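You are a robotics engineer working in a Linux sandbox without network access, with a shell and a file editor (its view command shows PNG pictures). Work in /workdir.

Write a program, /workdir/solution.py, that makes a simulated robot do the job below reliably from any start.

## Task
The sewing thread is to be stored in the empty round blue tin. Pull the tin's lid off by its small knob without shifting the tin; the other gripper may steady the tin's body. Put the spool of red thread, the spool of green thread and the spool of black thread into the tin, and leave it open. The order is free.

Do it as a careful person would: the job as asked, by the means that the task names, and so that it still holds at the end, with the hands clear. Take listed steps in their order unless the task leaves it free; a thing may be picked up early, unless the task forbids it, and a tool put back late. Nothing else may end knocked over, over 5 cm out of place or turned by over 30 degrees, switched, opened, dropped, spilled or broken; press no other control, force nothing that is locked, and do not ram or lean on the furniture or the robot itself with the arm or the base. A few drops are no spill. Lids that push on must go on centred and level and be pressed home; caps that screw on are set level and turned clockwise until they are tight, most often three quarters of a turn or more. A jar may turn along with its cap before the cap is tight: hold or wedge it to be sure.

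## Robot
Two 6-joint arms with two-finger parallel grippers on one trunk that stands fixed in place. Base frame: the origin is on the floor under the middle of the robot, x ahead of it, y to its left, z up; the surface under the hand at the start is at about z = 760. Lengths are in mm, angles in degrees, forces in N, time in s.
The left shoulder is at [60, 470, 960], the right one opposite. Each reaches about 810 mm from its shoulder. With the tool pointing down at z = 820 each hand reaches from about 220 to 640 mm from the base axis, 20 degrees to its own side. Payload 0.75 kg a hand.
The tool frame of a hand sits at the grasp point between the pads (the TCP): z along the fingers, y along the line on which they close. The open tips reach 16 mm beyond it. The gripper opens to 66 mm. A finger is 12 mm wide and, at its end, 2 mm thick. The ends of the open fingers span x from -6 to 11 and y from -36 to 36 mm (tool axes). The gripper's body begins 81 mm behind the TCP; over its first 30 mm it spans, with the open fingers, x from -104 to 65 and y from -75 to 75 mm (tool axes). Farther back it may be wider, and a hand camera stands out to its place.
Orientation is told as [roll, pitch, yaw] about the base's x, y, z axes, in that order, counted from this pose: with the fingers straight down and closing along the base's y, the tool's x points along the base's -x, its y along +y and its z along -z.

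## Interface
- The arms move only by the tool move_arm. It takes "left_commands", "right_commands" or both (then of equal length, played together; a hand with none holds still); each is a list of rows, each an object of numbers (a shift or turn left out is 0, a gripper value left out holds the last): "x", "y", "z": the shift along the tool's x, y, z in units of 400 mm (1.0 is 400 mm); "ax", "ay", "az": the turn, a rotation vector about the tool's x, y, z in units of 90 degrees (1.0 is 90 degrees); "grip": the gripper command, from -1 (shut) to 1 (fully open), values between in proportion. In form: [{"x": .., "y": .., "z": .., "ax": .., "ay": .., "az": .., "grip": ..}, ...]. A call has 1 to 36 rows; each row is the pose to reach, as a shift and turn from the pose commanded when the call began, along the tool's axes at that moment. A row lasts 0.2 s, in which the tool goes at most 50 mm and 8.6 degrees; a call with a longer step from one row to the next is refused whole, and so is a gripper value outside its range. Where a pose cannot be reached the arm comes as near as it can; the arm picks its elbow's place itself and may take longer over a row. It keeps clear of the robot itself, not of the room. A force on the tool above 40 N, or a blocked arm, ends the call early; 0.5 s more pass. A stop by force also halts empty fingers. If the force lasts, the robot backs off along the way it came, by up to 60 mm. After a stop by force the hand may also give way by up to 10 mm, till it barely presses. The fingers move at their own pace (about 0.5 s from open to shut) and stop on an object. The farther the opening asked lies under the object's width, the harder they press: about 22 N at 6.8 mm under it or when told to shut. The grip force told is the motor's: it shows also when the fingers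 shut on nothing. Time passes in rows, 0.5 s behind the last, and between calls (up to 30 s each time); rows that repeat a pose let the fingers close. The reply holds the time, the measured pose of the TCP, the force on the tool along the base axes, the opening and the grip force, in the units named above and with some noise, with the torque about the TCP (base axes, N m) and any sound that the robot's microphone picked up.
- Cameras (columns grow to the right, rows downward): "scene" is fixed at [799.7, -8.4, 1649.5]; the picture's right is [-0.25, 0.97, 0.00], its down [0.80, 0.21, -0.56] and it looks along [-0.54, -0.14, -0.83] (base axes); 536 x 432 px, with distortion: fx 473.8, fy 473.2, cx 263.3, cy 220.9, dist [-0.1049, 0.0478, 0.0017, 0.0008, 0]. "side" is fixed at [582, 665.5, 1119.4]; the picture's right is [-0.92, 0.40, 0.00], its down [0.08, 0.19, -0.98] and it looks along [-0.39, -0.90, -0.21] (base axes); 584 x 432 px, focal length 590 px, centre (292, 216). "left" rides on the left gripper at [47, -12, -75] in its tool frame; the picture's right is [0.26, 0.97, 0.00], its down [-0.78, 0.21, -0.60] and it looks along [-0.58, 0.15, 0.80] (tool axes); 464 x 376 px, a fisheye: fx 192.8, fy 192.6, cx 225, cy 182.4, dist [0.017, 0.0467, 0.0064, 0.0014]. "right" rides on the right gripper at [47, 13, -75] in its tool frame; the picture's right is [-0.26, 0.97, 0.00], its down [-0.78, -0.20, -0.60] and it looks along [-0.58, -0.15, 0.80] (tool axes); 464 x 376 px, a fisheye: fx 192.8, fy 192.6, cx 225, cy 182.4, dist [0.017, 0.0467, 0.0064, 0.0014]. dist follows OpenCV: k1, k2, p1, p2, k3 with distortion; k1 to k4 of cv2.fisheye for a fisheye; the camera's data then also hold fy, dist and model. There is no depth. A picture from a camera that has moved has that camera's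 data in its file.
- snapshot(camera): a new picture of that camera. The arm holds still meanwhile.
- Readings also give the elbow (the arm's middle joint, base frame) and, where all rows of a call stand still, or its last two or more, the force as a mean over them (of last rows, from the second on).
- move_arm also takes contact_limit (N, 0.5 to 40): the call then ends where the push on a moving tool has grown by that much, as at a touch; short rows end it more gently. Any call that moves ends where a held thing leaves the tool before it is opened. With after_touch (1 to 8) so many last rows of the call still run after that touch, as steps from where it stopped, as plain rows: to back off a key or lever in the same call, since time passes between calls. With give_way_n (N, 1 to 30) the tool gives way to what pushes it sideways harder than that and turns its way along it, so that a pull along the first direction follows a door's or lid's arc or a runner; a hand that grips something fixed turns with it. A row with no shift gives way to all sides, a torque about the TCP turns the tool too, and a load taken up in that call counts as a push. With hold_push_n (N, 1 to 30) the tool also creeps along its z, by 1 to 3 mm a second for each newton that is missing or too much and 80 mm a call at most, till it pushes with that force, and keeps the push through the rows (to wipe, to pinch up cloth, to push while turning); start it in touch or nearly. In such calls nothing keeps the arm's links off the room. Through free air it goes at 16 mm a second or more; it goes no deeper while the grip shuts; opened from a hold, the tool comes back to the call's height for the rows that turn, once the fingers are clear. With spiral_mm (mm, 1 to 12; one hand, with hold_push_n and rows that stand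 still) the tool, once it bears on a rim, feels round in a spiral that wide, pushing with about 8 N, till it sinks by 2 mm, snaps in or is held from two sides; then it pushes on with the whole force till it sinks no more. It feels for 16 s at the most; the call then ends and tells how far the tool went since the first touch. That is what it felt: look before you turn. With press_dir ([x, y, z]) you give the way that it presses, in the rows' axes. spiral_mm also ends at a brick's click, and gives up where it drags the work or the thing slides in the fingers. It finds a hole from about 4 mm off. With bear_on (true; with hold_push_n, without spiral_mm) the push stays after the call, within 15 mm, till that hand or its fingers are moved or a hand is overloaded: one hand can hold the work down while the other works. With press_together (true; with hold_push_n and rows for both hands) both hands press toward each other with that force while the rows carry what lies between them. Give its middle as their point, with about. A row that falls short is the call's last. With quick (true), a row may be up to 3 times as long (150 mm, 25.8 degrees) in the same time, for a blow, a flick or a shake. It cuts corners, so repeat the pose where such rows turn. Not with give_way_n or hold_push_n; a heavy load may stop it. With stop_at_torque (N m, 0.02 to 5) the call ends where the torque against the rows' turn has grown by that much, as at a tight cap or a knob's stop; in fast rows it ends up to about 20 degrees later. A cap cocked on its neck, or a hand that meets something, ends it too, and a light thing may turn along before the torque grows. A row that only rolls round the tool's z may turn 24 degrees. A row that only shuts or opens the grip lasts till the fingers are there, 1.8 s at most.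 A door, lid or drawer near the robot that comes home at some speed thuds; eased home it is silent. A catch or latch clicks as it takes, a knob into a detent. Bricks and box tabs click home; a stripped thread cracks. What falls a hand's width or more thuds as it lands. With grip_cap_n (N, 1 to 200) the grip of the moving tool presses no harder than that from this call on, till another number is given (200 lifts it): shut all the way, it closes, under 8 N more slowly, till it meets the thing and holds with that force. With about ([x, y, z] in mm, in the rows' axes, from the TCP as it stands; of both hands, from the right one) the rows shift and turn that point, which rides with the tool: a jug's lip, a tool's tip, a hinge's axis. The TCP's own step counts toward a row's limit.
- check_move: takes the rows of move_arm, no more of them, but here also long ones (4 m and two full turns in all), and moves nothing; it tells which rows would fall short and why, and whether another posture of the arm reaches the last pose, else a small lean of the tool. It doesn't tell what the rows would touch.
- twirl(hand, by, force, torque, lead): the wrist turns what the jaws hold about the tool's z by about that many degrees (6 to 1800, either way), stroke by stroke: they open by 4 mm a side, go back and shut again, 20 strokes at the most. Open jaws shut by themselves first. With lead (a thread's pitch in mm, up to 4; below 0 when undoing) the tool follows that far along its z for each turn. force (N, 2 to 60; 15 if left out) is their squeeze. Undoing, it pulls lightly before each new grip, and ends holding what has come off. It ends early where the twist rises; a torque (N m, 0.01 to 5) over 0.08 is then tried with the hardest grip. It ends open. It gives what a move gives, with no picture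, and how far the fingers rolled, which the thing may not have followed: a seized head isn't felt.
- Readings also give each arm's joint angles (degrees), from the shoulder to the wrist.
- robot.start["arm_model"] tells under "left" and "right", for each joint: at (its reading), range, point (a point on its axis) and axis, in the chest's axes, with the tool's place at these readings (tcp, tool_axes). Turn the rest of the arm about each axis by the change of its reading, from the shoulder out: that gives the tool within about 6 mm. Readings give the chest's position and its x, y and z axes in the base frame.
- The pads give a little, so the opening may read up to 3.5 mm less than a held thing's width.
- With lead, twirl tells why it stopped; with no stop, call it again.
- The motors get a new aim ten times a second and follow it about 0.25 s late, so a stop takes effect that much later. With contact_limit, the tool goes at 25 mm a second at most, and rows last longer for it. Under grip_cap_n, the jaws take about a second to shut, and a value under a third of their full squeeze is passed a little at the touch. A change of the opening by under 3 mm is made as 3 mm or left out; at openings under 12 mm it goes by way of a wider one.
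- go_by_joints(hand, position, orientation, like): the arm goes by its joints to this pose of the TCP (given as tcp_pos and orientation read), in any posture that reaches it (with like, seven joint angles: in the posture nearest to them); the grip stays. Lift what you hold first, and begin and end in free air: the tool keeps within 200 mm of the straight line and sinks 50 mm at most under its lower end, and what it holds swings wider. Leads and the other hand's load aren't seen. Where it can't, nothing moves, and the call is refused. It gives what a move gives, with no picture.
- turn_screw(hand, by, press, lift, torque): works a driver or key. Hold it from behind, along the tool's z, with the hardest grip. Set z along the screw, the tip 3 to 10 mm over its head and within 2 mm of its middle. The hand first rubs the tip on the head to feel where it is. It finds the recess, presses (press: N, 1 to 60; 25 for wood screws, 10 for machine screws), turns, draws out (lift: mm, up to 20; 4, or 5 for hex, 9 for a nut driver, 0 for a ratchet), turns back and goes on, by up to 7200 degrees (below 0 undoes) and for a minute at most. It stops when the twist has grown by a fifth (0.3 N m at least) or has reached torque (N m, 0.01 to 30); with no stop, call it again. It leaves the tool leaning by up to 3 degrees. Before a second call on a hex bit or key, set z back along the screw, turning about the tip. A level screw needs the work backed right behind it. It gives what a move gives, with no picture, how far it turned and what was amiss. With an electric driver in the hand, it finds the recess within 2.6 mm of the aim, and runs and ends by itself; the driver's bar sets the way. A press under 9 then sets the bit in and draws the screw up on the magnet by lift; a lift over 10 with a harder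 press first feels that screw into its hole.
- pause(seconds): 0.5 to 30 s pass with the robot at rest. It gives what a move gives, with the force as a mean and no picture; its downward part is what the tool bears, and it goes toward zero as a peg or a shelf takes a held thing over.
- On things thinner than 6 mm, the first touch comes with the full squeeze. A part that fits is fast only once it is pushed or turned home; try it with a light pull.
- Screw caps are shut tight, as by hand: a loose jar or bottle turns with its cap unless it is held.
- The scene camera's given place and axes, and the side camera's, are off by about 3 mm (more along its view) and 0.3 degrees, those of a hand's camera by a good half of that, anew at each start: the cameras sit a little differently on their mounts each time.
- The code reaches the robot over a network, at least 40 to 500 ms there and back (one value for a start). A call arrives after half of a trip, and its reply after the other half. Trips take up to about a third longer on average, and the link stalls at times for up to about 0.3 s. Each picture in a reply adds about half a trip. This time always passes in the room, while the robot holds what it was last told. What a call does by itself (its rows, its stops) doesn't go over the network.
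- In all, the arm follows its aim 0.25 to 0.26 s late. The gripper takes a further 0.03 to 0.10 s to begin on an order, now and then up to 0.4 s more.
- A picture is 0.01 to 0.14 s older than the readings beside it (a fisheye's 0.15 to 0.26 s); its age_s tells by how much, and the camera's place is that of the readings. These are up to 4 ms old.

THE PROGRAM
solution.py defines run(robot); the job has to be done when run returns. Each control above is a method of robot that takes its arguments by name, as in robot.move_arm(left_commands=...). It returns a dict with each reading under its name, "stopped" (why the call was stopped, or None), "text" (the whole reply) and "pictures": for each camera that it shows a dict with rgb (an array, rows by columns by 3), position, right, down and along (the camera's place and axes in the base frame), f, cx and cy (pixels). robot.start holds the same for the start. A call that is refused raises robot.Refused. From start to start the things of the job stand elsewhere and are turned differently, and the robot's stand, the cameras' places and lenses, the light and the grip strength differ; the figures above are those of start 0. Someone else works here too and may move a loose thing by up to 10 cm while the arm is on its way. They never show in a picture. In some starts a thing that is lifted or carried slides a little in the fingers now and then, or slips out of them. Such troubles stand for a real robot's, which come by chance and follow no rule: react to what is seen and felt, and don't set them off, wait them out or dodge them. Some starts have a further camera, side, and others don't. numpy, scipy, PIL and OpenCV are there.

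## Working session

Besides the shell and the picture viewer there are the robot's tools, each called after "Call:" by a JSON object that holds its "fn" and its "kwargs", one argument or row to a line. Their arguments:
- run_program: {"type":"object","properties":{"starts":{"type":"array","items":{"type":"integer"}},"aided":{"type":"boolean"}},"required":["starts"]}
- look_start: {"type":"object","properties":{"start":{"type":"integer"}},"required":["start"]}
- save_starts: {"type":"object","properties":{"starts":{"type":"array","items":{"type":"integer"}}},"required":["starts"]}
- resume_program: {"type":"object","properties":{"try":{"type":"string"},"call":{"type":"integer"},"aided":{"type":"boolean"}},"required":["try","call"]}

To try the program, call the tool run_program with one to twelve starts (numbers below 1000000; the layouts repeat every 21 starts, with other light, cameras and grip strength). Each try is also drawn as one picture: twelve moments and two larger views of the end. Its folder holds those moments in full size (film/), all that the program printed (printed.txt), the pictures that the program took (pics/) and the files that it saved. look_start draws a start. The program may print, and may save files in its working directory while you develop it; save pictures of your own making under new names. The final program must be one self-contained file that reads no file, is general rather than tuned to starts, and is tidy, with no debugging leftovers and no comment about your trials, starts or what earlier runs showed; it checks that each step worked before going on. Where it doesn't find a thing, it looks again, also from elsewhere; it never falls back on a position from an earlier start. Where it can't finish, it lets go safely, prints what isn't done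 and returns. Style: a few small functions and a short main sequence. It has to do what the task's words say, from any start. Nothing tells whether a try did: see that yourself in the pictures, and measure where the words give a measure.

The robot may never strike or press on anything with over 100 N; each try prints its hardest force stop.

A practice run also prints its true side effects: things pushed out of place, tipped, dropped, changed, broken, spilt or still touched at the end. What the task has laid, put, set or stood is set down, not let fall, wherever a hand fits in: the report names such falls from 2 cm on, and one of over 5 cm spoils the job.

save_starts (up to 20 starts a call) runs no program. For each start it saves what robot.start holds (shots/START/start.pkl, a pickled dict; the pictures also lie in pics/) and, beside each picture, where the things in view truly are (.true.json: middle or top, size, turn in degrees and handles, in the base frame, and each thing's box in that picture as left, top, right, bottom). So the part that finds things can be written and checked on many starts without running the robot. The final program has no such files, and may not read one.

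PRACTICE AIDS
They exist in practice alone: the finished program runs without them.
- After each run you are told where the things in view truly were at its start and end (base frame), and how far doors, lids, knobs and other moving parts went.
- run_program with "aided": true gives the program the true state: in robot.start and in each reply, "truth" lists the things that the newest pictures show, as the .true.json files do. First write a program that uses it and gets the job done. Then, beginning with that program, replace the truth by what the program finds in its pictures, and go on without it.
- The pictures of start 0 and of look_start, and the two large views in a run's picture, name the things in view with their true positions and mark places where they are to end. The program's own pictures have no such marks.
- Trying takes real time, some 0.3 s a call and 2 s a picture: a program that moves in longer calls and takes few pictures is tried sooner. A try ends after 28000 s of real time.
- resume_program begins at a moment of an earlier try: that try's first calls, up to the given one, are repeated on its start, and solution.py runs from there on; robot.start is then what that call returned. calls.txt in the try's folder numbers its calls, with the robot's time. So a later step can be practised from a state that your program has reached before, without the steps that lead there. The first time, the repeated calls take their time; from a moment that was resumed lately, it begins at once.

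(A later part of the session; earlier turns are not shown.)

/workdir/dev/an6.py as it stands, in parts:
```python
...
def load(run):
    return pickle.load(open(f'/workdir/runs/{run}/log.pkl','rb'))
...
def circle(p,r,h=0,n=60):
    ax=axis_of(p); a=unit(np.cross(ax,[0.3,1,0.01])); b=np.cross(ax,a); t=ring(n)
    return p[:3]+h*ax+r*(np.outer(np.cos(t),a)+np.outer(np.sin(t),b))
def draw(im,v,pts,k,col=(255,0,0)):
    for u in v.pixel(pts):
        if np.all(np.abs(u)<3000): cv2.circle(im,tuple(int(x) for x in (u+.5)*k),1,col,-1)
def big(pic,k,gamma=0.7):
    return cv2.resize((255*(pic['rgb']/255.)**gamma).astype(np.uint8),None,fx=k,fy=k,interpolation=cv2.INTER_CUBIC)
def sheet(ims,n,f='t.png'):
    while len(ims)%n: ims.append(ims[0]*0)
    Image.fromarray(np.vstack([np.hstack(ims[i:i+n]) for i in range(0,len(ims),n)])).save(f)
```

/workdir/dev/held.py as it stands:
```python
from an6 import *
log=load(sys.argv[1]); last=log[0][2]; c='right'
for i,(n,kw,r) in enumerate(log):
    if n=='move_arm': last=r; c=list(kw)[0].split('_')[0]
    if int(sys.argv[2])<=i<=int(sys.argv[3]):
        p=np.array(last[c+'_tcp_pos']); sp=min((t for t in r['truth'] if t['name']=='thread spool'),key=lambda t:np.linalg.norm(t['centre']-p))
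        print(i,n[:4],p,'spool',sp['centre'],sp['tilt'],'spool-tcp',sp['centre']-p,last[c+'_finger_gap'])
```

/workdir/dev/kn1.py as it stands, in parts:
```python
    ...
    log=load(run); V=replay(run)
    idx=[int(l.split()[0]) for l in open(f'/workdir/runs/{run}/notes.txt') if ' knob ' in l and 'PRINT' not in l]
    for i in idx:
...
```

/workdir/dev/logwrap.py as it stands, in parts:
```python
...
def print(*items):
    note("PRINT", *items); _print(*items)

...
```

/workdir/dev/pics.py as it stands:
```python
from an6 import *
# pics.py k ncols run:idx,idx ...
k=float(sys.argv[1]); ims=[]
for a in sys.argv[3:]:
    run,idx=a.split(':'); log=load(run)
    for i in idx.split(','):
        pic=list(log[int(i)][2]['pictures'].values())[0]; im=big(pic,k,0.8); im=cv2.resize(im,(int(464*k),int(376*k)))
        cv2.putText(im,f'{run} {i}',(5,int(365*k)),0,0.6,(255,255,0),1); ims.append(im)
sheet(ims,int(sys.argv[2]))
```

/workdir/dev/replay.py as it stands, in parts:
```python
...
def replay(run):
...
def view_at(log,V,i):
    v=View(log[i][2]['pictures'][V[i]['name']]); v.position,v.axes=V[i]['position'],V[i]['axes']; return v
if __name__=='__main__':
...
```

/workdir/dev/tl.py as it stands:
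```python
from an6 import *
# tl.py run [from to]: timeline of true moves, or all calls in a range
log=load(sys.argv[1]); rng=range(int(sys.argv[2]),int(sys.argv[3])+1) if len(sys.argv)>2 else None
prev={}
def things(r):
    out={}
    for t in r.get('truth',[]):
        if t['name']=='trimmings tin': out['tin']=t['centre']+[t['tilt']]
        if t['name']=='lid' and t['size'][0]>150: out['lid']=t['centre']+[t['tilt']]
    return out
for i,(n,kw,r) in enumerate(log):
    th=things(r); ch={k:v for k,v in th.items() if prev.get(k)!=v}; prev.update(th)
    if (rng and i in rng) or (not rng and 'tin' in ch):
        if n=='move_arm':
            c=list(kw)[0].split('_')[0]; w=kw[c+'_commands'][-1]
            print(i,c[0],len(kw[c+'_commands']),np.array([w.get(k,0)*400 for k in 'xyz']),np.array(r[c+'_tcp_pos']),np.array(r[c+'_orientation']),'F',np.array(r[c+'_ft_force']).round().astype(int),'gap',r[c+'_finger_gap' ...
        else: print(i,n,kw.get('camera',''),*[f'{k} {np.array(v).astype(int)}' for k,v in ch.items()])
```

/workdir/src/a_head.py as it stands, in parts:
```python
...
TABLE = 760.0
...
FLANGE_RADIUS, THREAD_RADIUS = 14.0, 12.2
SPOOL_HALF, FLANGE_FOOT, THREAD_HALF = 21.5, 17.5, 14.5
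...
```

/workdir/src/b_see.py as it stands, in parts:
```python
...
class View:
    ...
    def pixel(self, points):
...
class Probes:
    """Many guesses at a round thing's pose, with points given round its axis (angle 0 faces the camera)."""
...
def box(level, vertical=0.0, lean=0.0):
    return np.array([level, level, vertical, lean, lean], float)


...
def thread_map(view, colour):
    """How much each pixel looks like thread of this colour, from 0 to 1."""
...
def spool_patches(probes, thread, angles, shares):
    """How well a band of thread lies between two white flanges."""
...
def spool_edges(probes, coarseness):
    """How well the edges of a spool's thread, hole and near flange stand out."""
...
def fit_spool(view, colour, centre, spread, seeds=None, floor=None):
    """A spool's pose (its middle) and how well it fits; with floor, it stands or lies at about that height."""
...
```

View /workdir/dev/t.png

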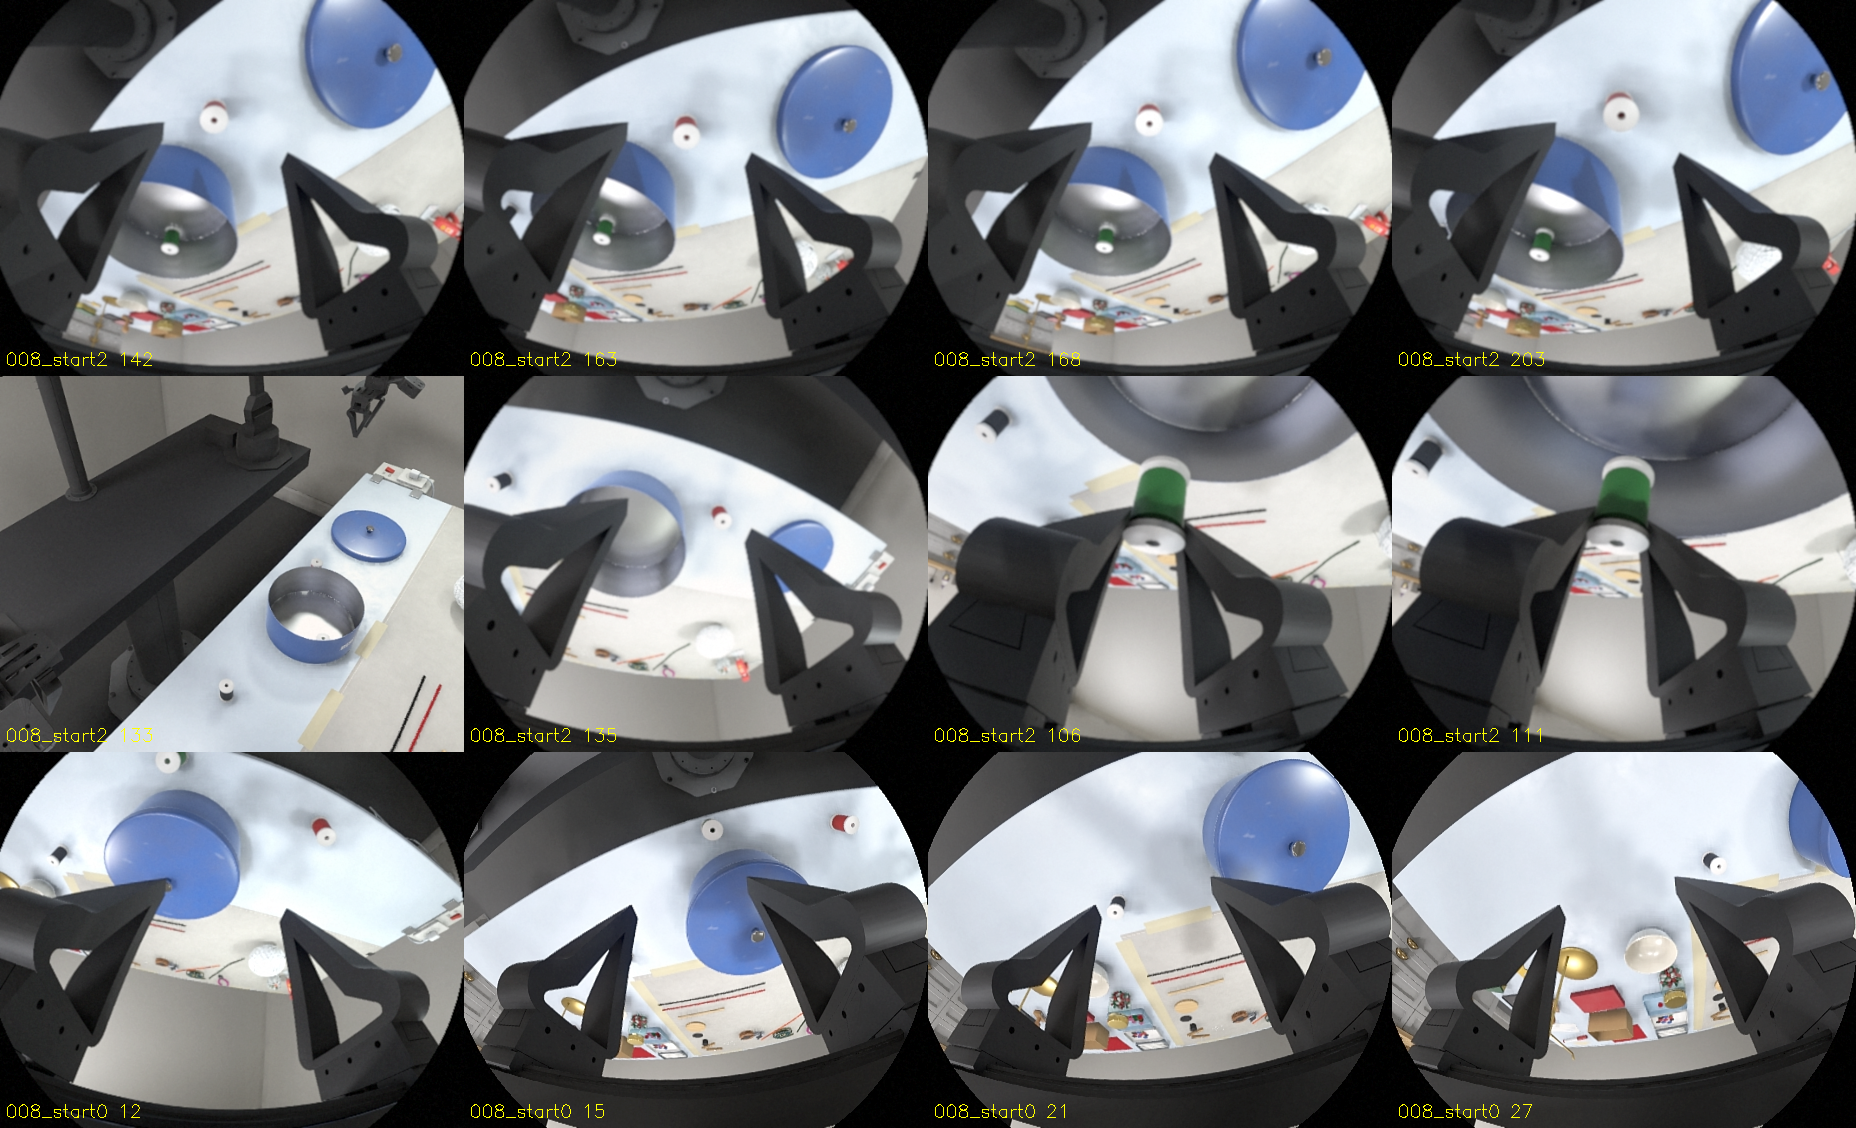

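```bash
cd /workdir/dev; cat > sp4.py <<'E'
from replay import *
ims=[]
cases=(('008_start2',((142,'red'),(163,'red'),(168,'red'),(203,'red'))),('008_start3',((79,'green'),(86,'green'),(152,'black'),(161,'black'),(175,'green'),(308,'black'),(335,'black'))),('008_start0',((15,'green'),)))
TRUE={'008_start2':{'red':[432,191,781]},'008_start3':{'green':[394,-312,781],'black':[410,-257,781]},'008_start0':{'green':[308,-123,781]}}
for run,idx in cases:
    log=load(run); V=replay(run)
    for i,col in idx:
        v=view_at(log,V,i); c=np.array(TRUE[run][col],float)
        p,f=fit_spool(v,col,np.r_[c,0,0],box(25,12,0.25),floor=TABLE); P=Probes(v,p[None])
        print(run,i,col,p[:3]-c,np.degrees(p[3:]),'%.2f'%f,'edges %.2f patches %.2f'%(spool_edges(P,0)[0],spool_patches(P,thread_map(v,col),[-45,0,45],[.25,.5,.75])[0]),'angle',np.degrees(np.arctan2(P.offset,P.height))[0])
        k=6; im=big(log[i][2]['pictures'][V[i]['name']],k); 
        for r,h,cc in((14,21.5,(0,0,255)),(THREAD_RADIUS,-THREAD_HALF,(255,255,0))): draw(im,v,circle(p,r,h,24),k,cc)
        u=(v.pixel(c)*k).astype(int); ims.append(np.pad(im,((300,300),(300,300),(0,0)))[u[1]+100:u[1]+500,u[0]+100:u[0]+500])
sheet(ims,4)
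E
python3 sp4.py
```

```text
008_start2 142 red [-1.1  8.1 -2.5] [-2.8  0.1] 0.14 edges 0.23 patches 0.60 angle [14.3]
008_start2 163 red [-0.6  5.5 -1.9] [-0.5  0.9] 0.33 edges 0.34 patches 0.98 angle [20.2]
008_start2 168 red [-1.1  7.2 -1.7] [-0.5  1.8] 0.20 edges 0.24 patches 0.84 angle [15.8]
008_start2 203 red [ 0.1  8.3 -1.6] [-2.4 -1.5] 0.12 edges 0.19 patches 0.62 angle [13.4]
008_start3 79 green [-2.4  0.1 -0.7] [-1.4  0.6] 0.41 edges 0.44 patches 0.93 angle [18.7]
008_start3 86 green [-3.1  0.3 -1.3] [-1.3  0. ] 0.18 edges 0.27 patches 0.67 angle [13.7]
008_start3 152 black [-10.7  -4.    1.4] [0.8 9.9] 0.29 edges 0.34 patches 0.94 angle [24.1]
008_start3 161 black [-11.3  -7.2   2.1] [-4.2 12.3] 0.21 edges 0.26 patches 0.96 angle [19.8]
008_start3 175 green [-7.   1.4 -1.7] [-8.4 -1.2] 0.10 edges 0.27 patches 0.42 angle [12.]
008_start3 308 black [22.7  3.7  4.6] [-7.6 -6.7] 0.00 edges 0.01 patches 0.01 angle [82.5]
008_start3 335 black [-8.8  3.   3.6] [-8.4  9.8] 0.16 edges 0.24 patches 0.81 angle [21.1]
008_start0 15 green [ -5.9 -19.2  -6.7] [ -4.4 -11.7] 0.01 edges 0.11 patches 0.12 angle [10.]
```

View /workdir/dev/t.png

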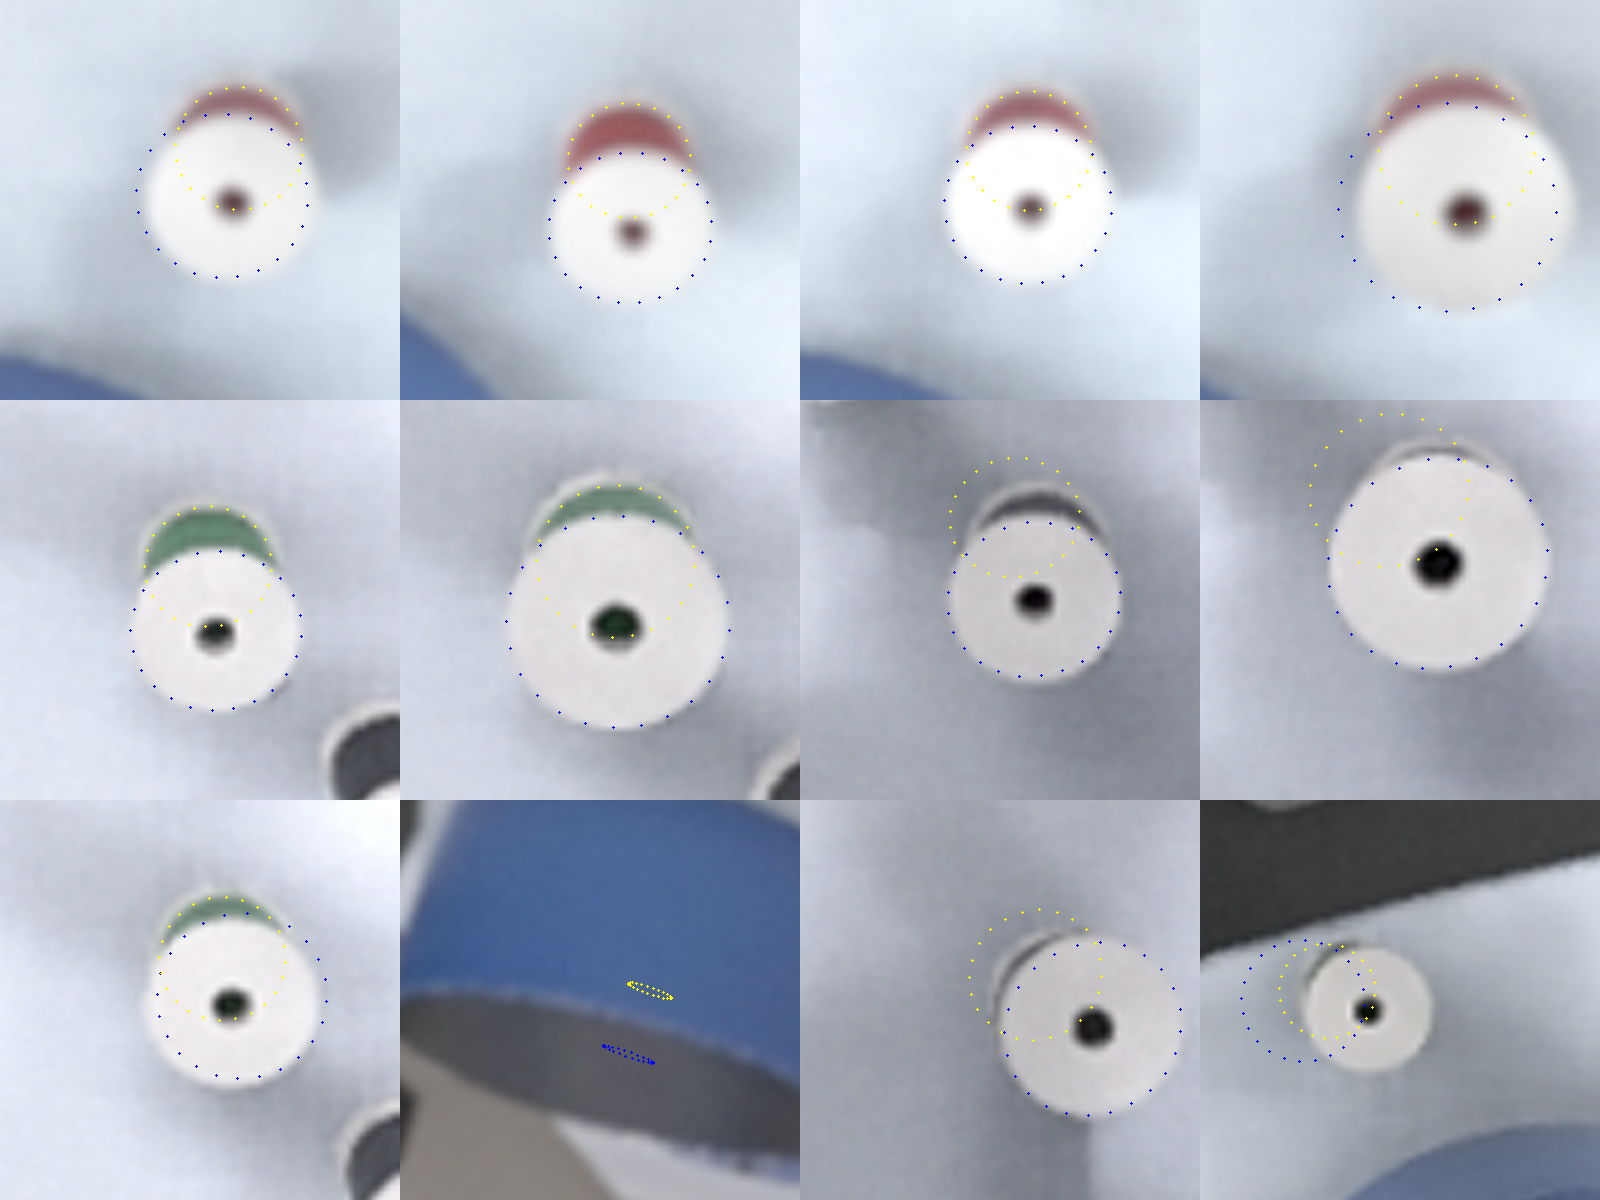

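```bash
cd /workdir/dev; grep "plan\|place\|sunk\|PRINT\|align\|knob\|lid" ../runs/008_start8/notes.txt | cut -c1-90 | head -48; python3 tl.py 008_start3; python3 tl.py 008_start8
```

```text
   5 align left [  4.7 -10.9  -2. ] [-2.1 -1.2] 0.15
   8 align right [ 1.6  2.3 -0.8] [ 1.2 -0.1] 0.10
  16 align left [-2.  -0.3  2.2] [0.  0.3] 0.12
  20 knob [19.7  2.3 12.1] 0.12
  22 knob [-10.2   3.3   7.4] 0.11
  30 knob [2.7 1.7 0.7] 0.11
  32 knob [ 0.7 -0.4 -1. ] 0.11
  72 sunk [ 1.   0.3 -1.8] 3.95
  82 lid [527.8 430.1 758.9   0.1  -0. ] 0.15
  84 plan green right 27 2.98
 112 place [-11.  -16.5 -59.5] 4.11
 114 align right [-3.6 -0.1 -4. ] [ 1.3 -0.4] 0.17
 120 align right [-2.3 -1.9  1.9] [0.2 0.7] 0.15
 133 sunk [1.2 0.1 0.9] 3.65
 146 plan red left 24 4.30
 178 place [-11.   16.5 -59.8] 5.27
 180 align left [-1.8  1.5 -2.9] [ 1.1 -0.8] 0.18
 185 align left [ 1.1  5.6 -0.8] [0.5 0.3] 0.17
 197 sunk [0.3 0.6 3. ] 2.67
 209 plan black right 39 4.07
 229 place [ 33.  -22.  -59.6] 5.92
 231 align right [9.4 5.2 2.2] [-0.6 -0.6] 0.14
 236 align right [-3.4 -4.7 -0.9] [-0.7 -2. ] 0.09
 240 sunk [ 0.3  1.1 36.9] 2.60
 240 PRINT Trouble: something is in the black spool's way
 245 sunk [ -1.5  -1.9 126. ] 3.70
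 251 plan black right 36 -12.12
 284 place [ 22.  22. -67.] -9.65
 287 align right [-6.6 -0.7 -0.8] [1.9 0.4] 0.12
 292 align right [-2.9  4.8  0.9] [-0.7  2. ] 0.05
 296 sunk [ 1.9  2.1 38.7] 4.30
 296 PRINT Trouble: something is in the black spool's way
 301 sunk [  0.4  -1.1 141.2] 2.70
 307 plan black right 36 -11.91
 336 place [ 16.5   0.  -66.8] -10.21
 339 align right [4.8 0.7 0.2] [0.4 0.2] 0.14
 344 align right [-5.4 -2.6  0.6] [-0.9 -0.1] 0.07
 347 sunk [-0.   1.7 32.4] 4.60
 347 PRINT Trouble: something is in the black spool's way
 371 sunk [ 1.8 -0.   2.3] 4.17
 385 plan black right 36 -12.17
 414 place [ 22.    0.  -67.5] -9.90
 417 align right [ 4.3  3.  -3.4] [1.3 0.7] 0.14
 422 align right [-5.3 -2.9  3.5] [-1.3 -0.6] 0.06
 425 sunk [-0.8  1.8 36.3] 8.30
 425 PRINT Trouble: something is in the black spool's way
 448 sunk [3.8 1.  5.3] 3.35
 462 plan black right 36 -12.09
0 start  tin [ 450 -100  802    0] lid [ 450 -100  848    0]
31 r 3 [-0.7 -1.2 -3.1] [450.3 -98.7 870.9] [ 3.6 -0.1 43.6] F [21 19 -3] gap 20.0  tin [ 449 -100  802    0] lid [ 449 -100  849    0]
133 r 3 [ 0.9 -0.2  2.3] [479.6 -32.7 812.4] [  6.1 -22.1  71.5] F [-2 -3  6] gap 24.6  tin [ 450 -100  802    0]
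134 r 3 [ 0.9 -0.3  2.3] [480.1 -32.  812.2] [  6.1 -22.4  71.4] F [3 1 7] gap 24.6  tin [450 -99 802   0]
136 r 2 [0 0 0] [480.  -32.3 812.8] [  6.  -22.3  71.6] F [13 11 -2] gap 40.5  tin [455 -97 802   0]
294 r 2 [0 0 0] [526.4 -81.9 807.4] [  1.7 -14.2  13.2] F [16 14 -2] gap 42.1  tin [456 -95 802   0]
0 start  tin [550   0 802   0] lid [550   0 848   0]
33 l 2 [0 0 0] [549.9  -5.3 866.5] [  2.3 -36.5 -44.8] F [ 5 -6  0] gap 19.0  tin [552   2 802   0] lid [551   2 848   0]
34 l 3 [-4.3  0.2 -3.8] [549.7  -5.  866.7] [  2.3 -36.4 -44.8] F [ 10 -11   0] gap 19.0  tin [551   2 802   0]
35 l 3 [-2.1  0.  -2.2] [549.3  -4.5 866.8] [  2.3 -36.2 -44.8] F [-7  7 -4] gap 19.0  tin [551   3 802   0] lid [551   3 848   0]
41 l 3 [10.5  1.2 11.1] [549.   -5.2 874.4] [  2.2 -36.4 -44.7] F [-13  13  -6] gap 19.0  tin [551   2 802   0] lid [550   2 855   0]
```

```bash
cd /workdir/dev; python3 tl.py 008_start8 228 250; python3 held.py 008_start8 236 250 | cut -c1-100;  python3 tl.py 008_start3 120 140; python3 tl.py 008_start8 16 44
```

```text
228 r 4 [-53.    3.8 -68. ] [ 510.5 -140.8  923. ] [  3.  -38.3  74.5] F [-1  1 -9] gap 26.5 
229 snapshot right
230 r 12 [-87.9 -34.1  89.4] [575.7 -28.9 931.4] [  0.4 -36.9  13.9] F [-21 -23  -3] gap 26.5 
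231 snapshot right
232 r 3 [ 7.8 -0.2 16.1] [579.8 -25.9 920.5] [  1.2 -37.5  12.6] F [4 5 6] gap 26.5 
233 r 3 [ 9.1  1.1 12.2] [579.7 -23.7 905.1] [  1.3 -37.3  13.1] F [3 5 6] gap 26.5 
234 r 3 [ 4.5  0.3 11.7] [580.4 -23.7 887. ] [  0.9 -36.6  13.5] F [-14 -13   2] gap 26.5 
235 r 3 [ 6.1  1.5 14.2] [584.5 -23.  870.9] [  0.7 -36.9  13.1] F [-18 -20   2] gap 26.5 
236 snapshot right
237 r 3 [-4.7  1.5 -2.9] [584.4 -19.6 854.5] [  3.4 -37.7  11.7] F [22 24 -3] gap 26.5 
238 r 3 [18.8 -5.4 20.5] [585.6 -22.7 844.8] [  3.5 -38.1  11.9] F [-11 -12   0] gap 26.5 
239 r 3 [5.  2.7 6.6] [587.  -22.9 840.9] [  3.3 -38.4  11.4] F [-17 -18   4] gap 26.5 
240 r 3 [-15.    2.6 -15.1] [585.7 -20.7 840.9] [  3.7 -38.3  11.4] F [-6 -6 -5] gap 26.5 
241 r 3 [-48.5   2.2 -67. ] [582.2 -25.  911.8] [  3.  -38.   11.8] F [-1 -1 -8] gap 26.5 
242 r 3 [-8.5  0.  -8.2] [582.2 -23.8 922.3] [  3.5 -38.1  11.4] F [ 5  6 -7] gap 26.5 
243 r 12 [ 70.2 -98.9 -60.3] [ 519.  -140.3  932.5] [  1.8 -42.6  75. ] F [18 10 -3] gap 26.5 
244 r 3 [17.6  2.7 17.3] [ 516.2 -142.7  929.7] [  2.  -41.5  75.5] F [4 0 5] gap 26.5 
245 r 3 [-14.6  -0.7 -14.6] [ 515.4 -143.   928.4] [  2.1 -41.   75.3] F [ 1  1 -6] gap 26.5 
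246 r 2 [0 0 0] [ 515.2 -142.7  928.7] [  2.2 -40.9  75.2] F [-1 -1 -7] gap 40.6 
247 r 2 [0 0 0] [ 514.  -142.   929.5] [  2.4 -41.   75.5] F [ 2  0 -3] gap 66.0 
248 r 16 [ 200.4   54.8 -304.4] [ 383.3 -470.1 1026.4] [3.6 1.  0. ] F [ 2  0 -9] gap 66.0 
249 snapshot scene
250 snapshot scene
236 snap [584.5 -23.  870.9] spool [585.0, -21.0, 850.0] 2 spool-tcp [  0.5   2.  -20.9] 26.5
237 move [584.4 -19.6 854.5] spool [585.0, -17.0, 834.0] 2 spool-tcp [  0.6   2.6 -20.5] 26.5
238 move [585.6 -22.7 844.8] spool [587.0, -20.0, 824.0] 2 spool-tcp [  1.4   2.7 -20.8] 26.5
239 move [587.  -22.9 840.9] spool [588.0, -20.0, 820.0] 2 spool-tcp [  1.    2.9 -20.9] 26.5
240 move [585.7 -20.7 840.9] spool [587.0, -18.0, 820.0] 2 spool-tcp [  1.3   2.7 -20.9] 26.5
241 move [582.2 -25.  911.8] spool [583.0, -23.0, 891.0] 2 spool-tcp [  0.8   2.  -20.8] 26.5
242 move [582.2 -23.8 922.3] spool [583.0, -22.0, 902.0] 2 spool-tcp [  0.8   1.8 -20.3] 26.5
243 move [ 519.  -140.3  932.5] spool [521.0, -137.0, 912.0] 4 spool-tcp [  2.    3.3 -20.5] 26.5
244 move [ 516.2 -142.7  929.7] spool [518.0, -139.0, 910.0] 3 spool-tcp [  1.8   3.7 -19.7] 26.5
245 move [ 515.4 -143.   928.4] spool [517.0, -140.0, 908.0] 3 spool-tcp [  1.6   3.  -20.4] 26.5
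246 move [ 515.2 -142.7  928.7] spool [515.0, -161.0, 774.0] 90 spool-tcp [  -0.2  -18.3 -154.7] 40.
247 move [ 514.  -142.   929.5] spool [512.0, -161.0, 774.0] 90 spool-tcp [  -2.   -19.  -155.5] 66.
248 move [ 383.3 -470.1 1026.4] spool [512.0, -161.0, 774.0] 90 spool-tcp [ 128.7  309.1 -252.4] 66.
249 snap [ 383.3 -470.1 1026.4] spool [512.0, -161.0, 774.0] 90 spool-tcp [ 128.7  309.1 -252.4] 66.
250 snap [ 383.3 -470.1 1026.4] spool [512.0, -161.0, 774.0] 90 spool-tcp [ 128.7  309.1 -252.4] 66.
120 r 3 [ 4.2 -0.5 14.5] [475.4 -37.8 908. ] [  5.3 -23.7  71.9] F [-17 -14  -1] gap 24.6 
121 r 3 [ 7.6 -0.2 15.6] [477.  -36.7 894.5] [  4.9 -24.   71.9] F [3 2 5] gap 24.6 
122 r 3 [ 7.  -0.  13.4] [475.3 -36.8 880.1] [  4.9 -23.8  71.9] F [4 2 5] gap 24.6 
123 r 3 [ 4.  -2.4  6.4] [475.5 -36.8 872.8] [  4.8 -23.7  72.1] F [3 2 6] gap 24.6 
124 snapshot right
125 r 3 [-2.  -4.5  9.1] [478.9 -34.3 859.8] [  6.  -22.2  71.4] F [-18 -16   0] gap 24.6 
126 r 3 [ 2.9  0.6 11.2] [478.5 -32.9 849.5] [  6.4 -22.   71.7] F [-11 -10   3] gap 24.6 
127 r 3 [ 4.6 -1.9  9.6] [480.5 -32.1 841.9] [  6.1 -22.3  71.6] F [1 0 4] gap 24.6 
128 r 3 [ 5.1 -0.4  8.7] [480.1 -33.8 832.2] [  5.6 -22.4  71.7] F [3 2 5] gap 24.6 
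129 r 3 [ 1.  -1.1  7.8] [479.  -34.8 819.8] [  6.1 -21.7  71.5] F [-15 -14   4] gap 24.6 
130 r 3 [3.4 0.6 3.9] [479.2 -33.3 818.2] [  6.2 -22.   71.4] F [-2 -3  5] gap 24.6 
131 r 3 [ 0.9 -0.3  2.3] [479.3 -32.9 816.5] [  6.1 -22.1  71.5] F [1 0 6] gap 24.6 
132 r 3 [ 0.9 -0.3  2.3] [479.3 -32.9 814.2] [  6.1 -22.1  71.5] F [ 0 -1  4] gap 24.6 
133 r 3 [ 0.9 -0.2  2.3] [479.6 -32.7 812.4] [  6.1 -22.1  71.5] F [-2 -3  6] gap 24.6  tin [ 450 -100  802    0]
134 r 3 [ 0.9 -0.3  2.3] [480.1 -32.  812.2] [  6.1 -22.4  71.4] F [3 1 7] gap 24.6  tin [450 -99 802   0]
135 r 3 [-11.9  -0.9 -18. ] [480.1 -32.8 812.4] [  6.  -22.1  71.5] F [-9 -7 -3] gap 24.6 
136 r 2 [0 0 0] [480.  -32.3 812.8] [  6.  -22.3  71.6] F [13 11 -2] gap 40.5  tin [455 -97 802   0]
137 r 3 [ -5.7   1.4 -13.8] [477.  -34.3 814.4] [  6.7 -21.4  71.3] F [-1 -1 -8] gap 40.5 
138 r 3 [ -7.5  -2.1 -13.5] [480.3 -32.9 829.6] [  5.8 -22.1  71.6] F [ 6  5 -7] gap 40.5 
139 r 3 [ -6.1   1.8 -13.6] [479.9 -32.7 844.7] [  5.9 -22.3  71.8] F [-1  0 -9] gap 40.5 
140 r 3 [ -6.    1.4 -13.7] [480.6 -32.2 859.4] [  6.  -22.3  71.3] F [ 0  1 -9] gap 40.5 
16 snapshot left
17 l 3 [-2.7 -5.  -2. ] [549.   -9.6 913.3] [  2.5 -37.7 -45. ] F [ 16 -15   1] gap 66.0 
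18 l 3 [10.8 -0.2  6.8] [544.9  -6.5 899.7] [  2.8 -36.6 -45.3] F [ 2 -2 -2] gap 66.0 
19 l 3 [17.7  0.8 21.5] [544.2  -7.7 889.1] [  2.1 -36.8 -44.8] F [-12  12   2] gap 66.0 
20 snapshot left
21 l 3 [ 2.2  2.8 -8.6] [538.8  -0.  867.7] [  2.7 -35.7 -45.3] F [ 21 -21  -3] gap 66.0 
22 snapshot left
23 l 3 [-0.2  2.5 19.1] [550.1  -5.9 877. ] [  2.8 -37.7 -45.3] F [-20  20   0] gap 66.0 
24 l 3 [ 5.4 -0.6  7.6] [550.9  -7.  867.8] [  2.3 -37.  -45.1] F [-21  19   1] gap 66.0 
25 l 3 [ -8.8  -1.  -12.2] [551.5  -5.  866.7] [  2.7 -37.  -44.8] F [ 20 -18   1] gap 66.0 
26 l 3 [ 9.1 -2.7 10.5] [550.7  -5.4 866.9] [  2.6 -36.8 -45.1] F [-5  6  1] gap 66.0 
27 l 3 [-0.8 -0.9 -0.5] [550.2  -5.6 866.9] [  2.6 -36.7 -45.1] F [-17  18   0] gap 65.8 
28 l 3 [-0.9 -0.5 -0.4] [549.1  -7.6 869.2] [  2.6 -36.7 -45.2] F [-20  21   0] gap 66.0 
29 l 3 [3.5 3.4 2.6] [550.1  -8.7 869.9] [  2.7 -37.2 -45.4] F [ 5 -5  6] gap 66.0 
30 snapshot left
31 l 3 [ -9.8   2.2 -12.2] [549.8  -6.  867.3] [  2.4 -36.6 -44.9] F [  9 -10  -3] gap 66.0 
32 snapshot left
33 l 2 [0 0 0] [549.9  -5.3 866.5] [  2.3 -36.5 -44.8] F [ 5 -6  0] gap 19.0  tin [552   2 802   0] lid [551   2 848   0]
34 l 3 [-4.3  0.2 -3.8] [549.7  -5.  866.7] [  2.3 -36.4 -44.8] F [ 10 -11   0] gap 19.0  tin [551   2 802   0]
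35 l 3 [-2.1  0.  -2.2] [549.3  -4.5 866.8] [  2.3 -36.2 -44.8] F [-7  7 -4] gap 19.0  tin [551   3 802   0] lid [551   3 848   0]
36 l 3 [-2.6 -0.1 -1.8] [550.2  -5.3 871.8] [  2.3 -36.2 -44.9] F [-8  8 -6] gap 19.0  lid [551   2 853   0]
37 l 3 [ 0.8 -1.6 -1.2] [550.3  -5.4 871.8] [  2.3 -36.3 -44.9] F [ 20 -18  -3] gap 19.0  lid [552   2 853   0]
38 l 3 [-1.5 -0.1 -2.6] [550.2  -5.4 871.4] [  2.3 -36.4 -44.9] F [ 18 -16  -5] gap 19.0  lid [552   2 852   0]
39 l 3 [-1.  -0.  -2.6] [550.   -4.2 870.7] [  2.2 -36.2 -44.3] F [ 23 -22  -6] gap 19.0  lid [551   3 852   0]
40 l 3 [-5.8 -1.1 -3.4] [549.2  -4.5 872.3] [  2.5 -36.4 -45. ] F [ 1 -1 -9] gap 19.0  lid [551   3 853   0]
41 l 3 [10.5  1.2 11.1] [549.   -5.2 874.4] [  2.2 -36.4 -44.7] F [-13  13  -6] gap 19.0  tin [551   2 802   0] lid [550   2 855   0]
42 l 3 [-14.5   1.1 -15.2] [549.4  -5.4 877.4] [  2.2 -36.5 -44.7] F [ 4 -4 -9] gap 19.0  lid [551   2 858   1]
43 l 3 [-2.   0.5 -2.2] [549.7  -5.8 880. ] [  2.1 -36.6 -44.7] F [ -2   1 -10] gap 19.0  lid [551   1 861   1]
44 l 3 [-1.6  0.9 -2.5] [549.5  -5.2 882.3] [  2.2 -36.4 -44.8] F [ -2   0 -11] gap 19.0  lid [551   2 863   0]
```

```bash
cd /workdir/dev; awk '$1>100 && $1<150' ../runs/008_start3/notes.txt | cut -c1-90;  awk '$1>270 && $1<300' ../runs/008_start3/notes.txt | cut -c1-90; head -3 ../runs/008_start3/notes.txt; python3 pics.py 1.5 2 008_start3:119,124; cat slack.py
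```

```text
 104 spool red [ 1.5  1.1 -0.4  0.   0. ] 0.57
 104 miss [11.4 -0.5 30.4]
 110 spool red [ 0.6  0.9  0.8 -0.   0. ] 0.62
 110 miss [-2.   0.3 -1. ]
 116 held [ 0.   2.2 -2.9 -0.  -0.1] [-0.7 -0.1] 0.71
 116 place [ 16.5  60.5 -59.9] 17.52
 118 align right [4.9 0.7 2.8] [2.2 1.9] 0.13
 118 held [ 0.  -0.1  2.2  0.  -0.1] [-1.8 -2.1] 0.85
 124 align right [ 3.5  3.2 -0.3] [1.4 1.2] 0.08
 124 held [ 0.3 -0.3  0.  -0.   0.1] [-2.  -0.6] 0.66
 135 sunk [0.5 0.4 6.5] 3.03
 145 tin [451.  -96.9 845.    0.    0. ] 0.19
 146 seek red [451.  -96.9 781.5   0.    0. ] 0.00
 148 seek red [472.  -29.4 780.   -0.1  -0. ] 0.52
 148 plan black right 0 16.18
 149 grasp 21.40
 275 held [ 0.6  0.6 -3.8 -0.   0.1] [-5.7 -0.8] 0.74
 275 place [ 55.   11.  -59.2] 15.57
 277 align right [ 0.5 -6.1 -6.9] [ 1.1 -0.4] 0.13
 277 held [-1.1  0.9  1.4  0.  -0. ] [-2.1 -2. ] 0.82
 283 align right [0.8 1.9 1.5] [0.1 0.6] 0.09
 283 held [ 1.4 -1.4  3.5  0.  -0. ] [ 0.1 -3.7] 0.63
 293 sunk [2.1 0.2 5.8] 3.75
   3 tin [ 445.4 -101.7  845.     0.     0. ] 0.16
   7 align left [ 4.2 -0.7  2.1] [2.4 2.2] 0.11
  11 align right [ 0.9 10.2  1.1] [ 2.4 -3. ] 0.13
from kin import *
for run in sys.argv[1:]:
    log=load(run); st=log[0][2]
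    K={c:Kin(st,c) for c in('left','right')}
    aim={c:(np.array(st[c+'_tcp_pos']),ori(st[c+'_orientation'])) for c in K}; prev={c:np.array(st[c+'_joint angles']) for c in K}; D={c:[] for c in K}
    for i,(n,kw,r) in enumerate(log):
        if n!='move_arm': continue
        c=list(kw)[0].split('_')[0]; w=kw[c+'_commands'][-1]; p,R=aim[c]
        sh=R@np.array([w.get(k,0) for k in 'xyz'])*400; rv=np.array([w.get(k,0) for k in('ax','ay','az')])*90
        aim[c]=p,R=p+sh,R@Rotation.from_rotvec(rv,degrees=True).as_matrix()
        if r['stopped']: aim[c]=np.array(r[c+'_tcp_pos']),ori(r[c+'_orientation'])
        q=np.array(r[c+'_joint angles']); qm=K[c].ik(np.array(r[c+'_tcp_pos']),ori(r[c+'_orientation']),q); qc=K[c].ik(p,R,q)
        D[c].append(np.r_[q-prev[c],qc-qm]); prev[c]=q
    for c in K:
        A=np.array(D[c]); out=[]
        for j in(0,1,3,4,5,6):
            # lead difference between consecutive opposite moves
            idx=np.where(abs(A[:,j])>0.25)[0]; d=[abs(A[a,7+j]-A[b,7+j]) for a,b in zip(idx,idx[1:]) if A[a,j]*A[b,j]<0 and abs(A[b,j])<4 and abs(A[a,j])<8]
            out.append(f'j{j}: '+(str(np.percentile(d,[10,50,90]).round(2).tolist())+f'n{len(d)}' if d else '-'))
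        print(run,c,*out)Traceback (most recent call last):
  File "/workdir/dev/pics.py", line 7, in <module>
    pic=list(log[int(i)][2]['pictures'].values())[0]; im=big(pic,k,0.8); im=cv2.resize(im,(int(464*k),int(376*k)))
        ~~~~~~~~~~~~~~~~~~~~~~~~~~~~~~~~~~~~~~~~~^^^
IndexError: list index out of range
```

View /workdir/dev/t.png

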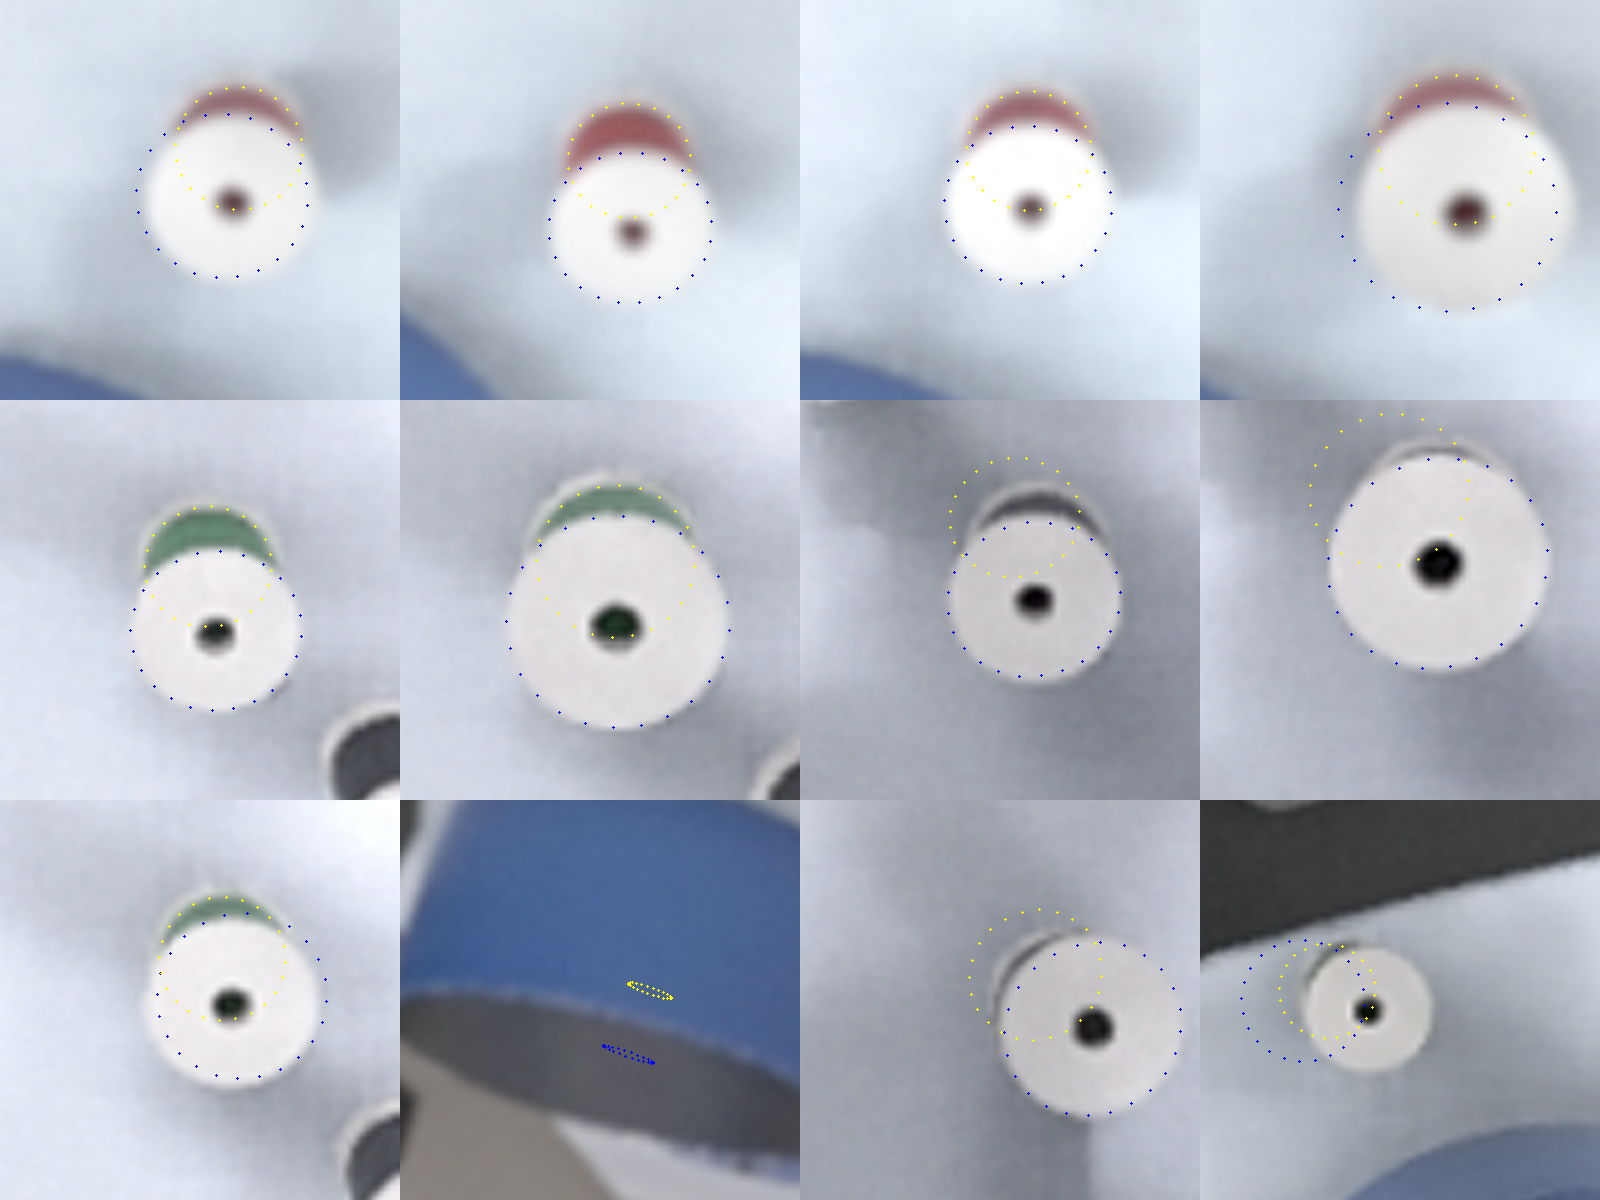

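```bash
cd /workdir/dev; cat > rim1.py <<'E'
from replay import *
ims=[]
for a in sys.argv[1:]:
    run,idx=a.split(':'); log=load(run); V=replay(run)
    notes=[l.split() for l in open(f'/workdir/runs/{run}/notes.txt')]
    for i in map(int,idx.split(',')):
        v=view_at(log,V,i)   # after alignment
        t=[l for l in open(f'/workdir/runs/{run}/notes.txt') if ' tin [' in l and int(l.split()[0])<i][-1]
        tin=np.array(t.split('[')[1].split(']')[0].split(),float)
        k=1.4; im=big(log[i][2]['pictures'][V[i]['name']],k)
        draw(im,v,circle(tin,98,0,72),k); draw(im,v,circle(tin,96,-81.5,72),k,(0,255,0))
        cv2.putText(im,f'{run} {i}',(5,int(365*k)),0,0.6,(255,255,0),1); ims.append(im)
sheet(ims,3)
E
python3 rim1.py 008_start3:118,124,277,283 008_start8:231,236 008_start0:181,187,127
```

```text
(no output)
```

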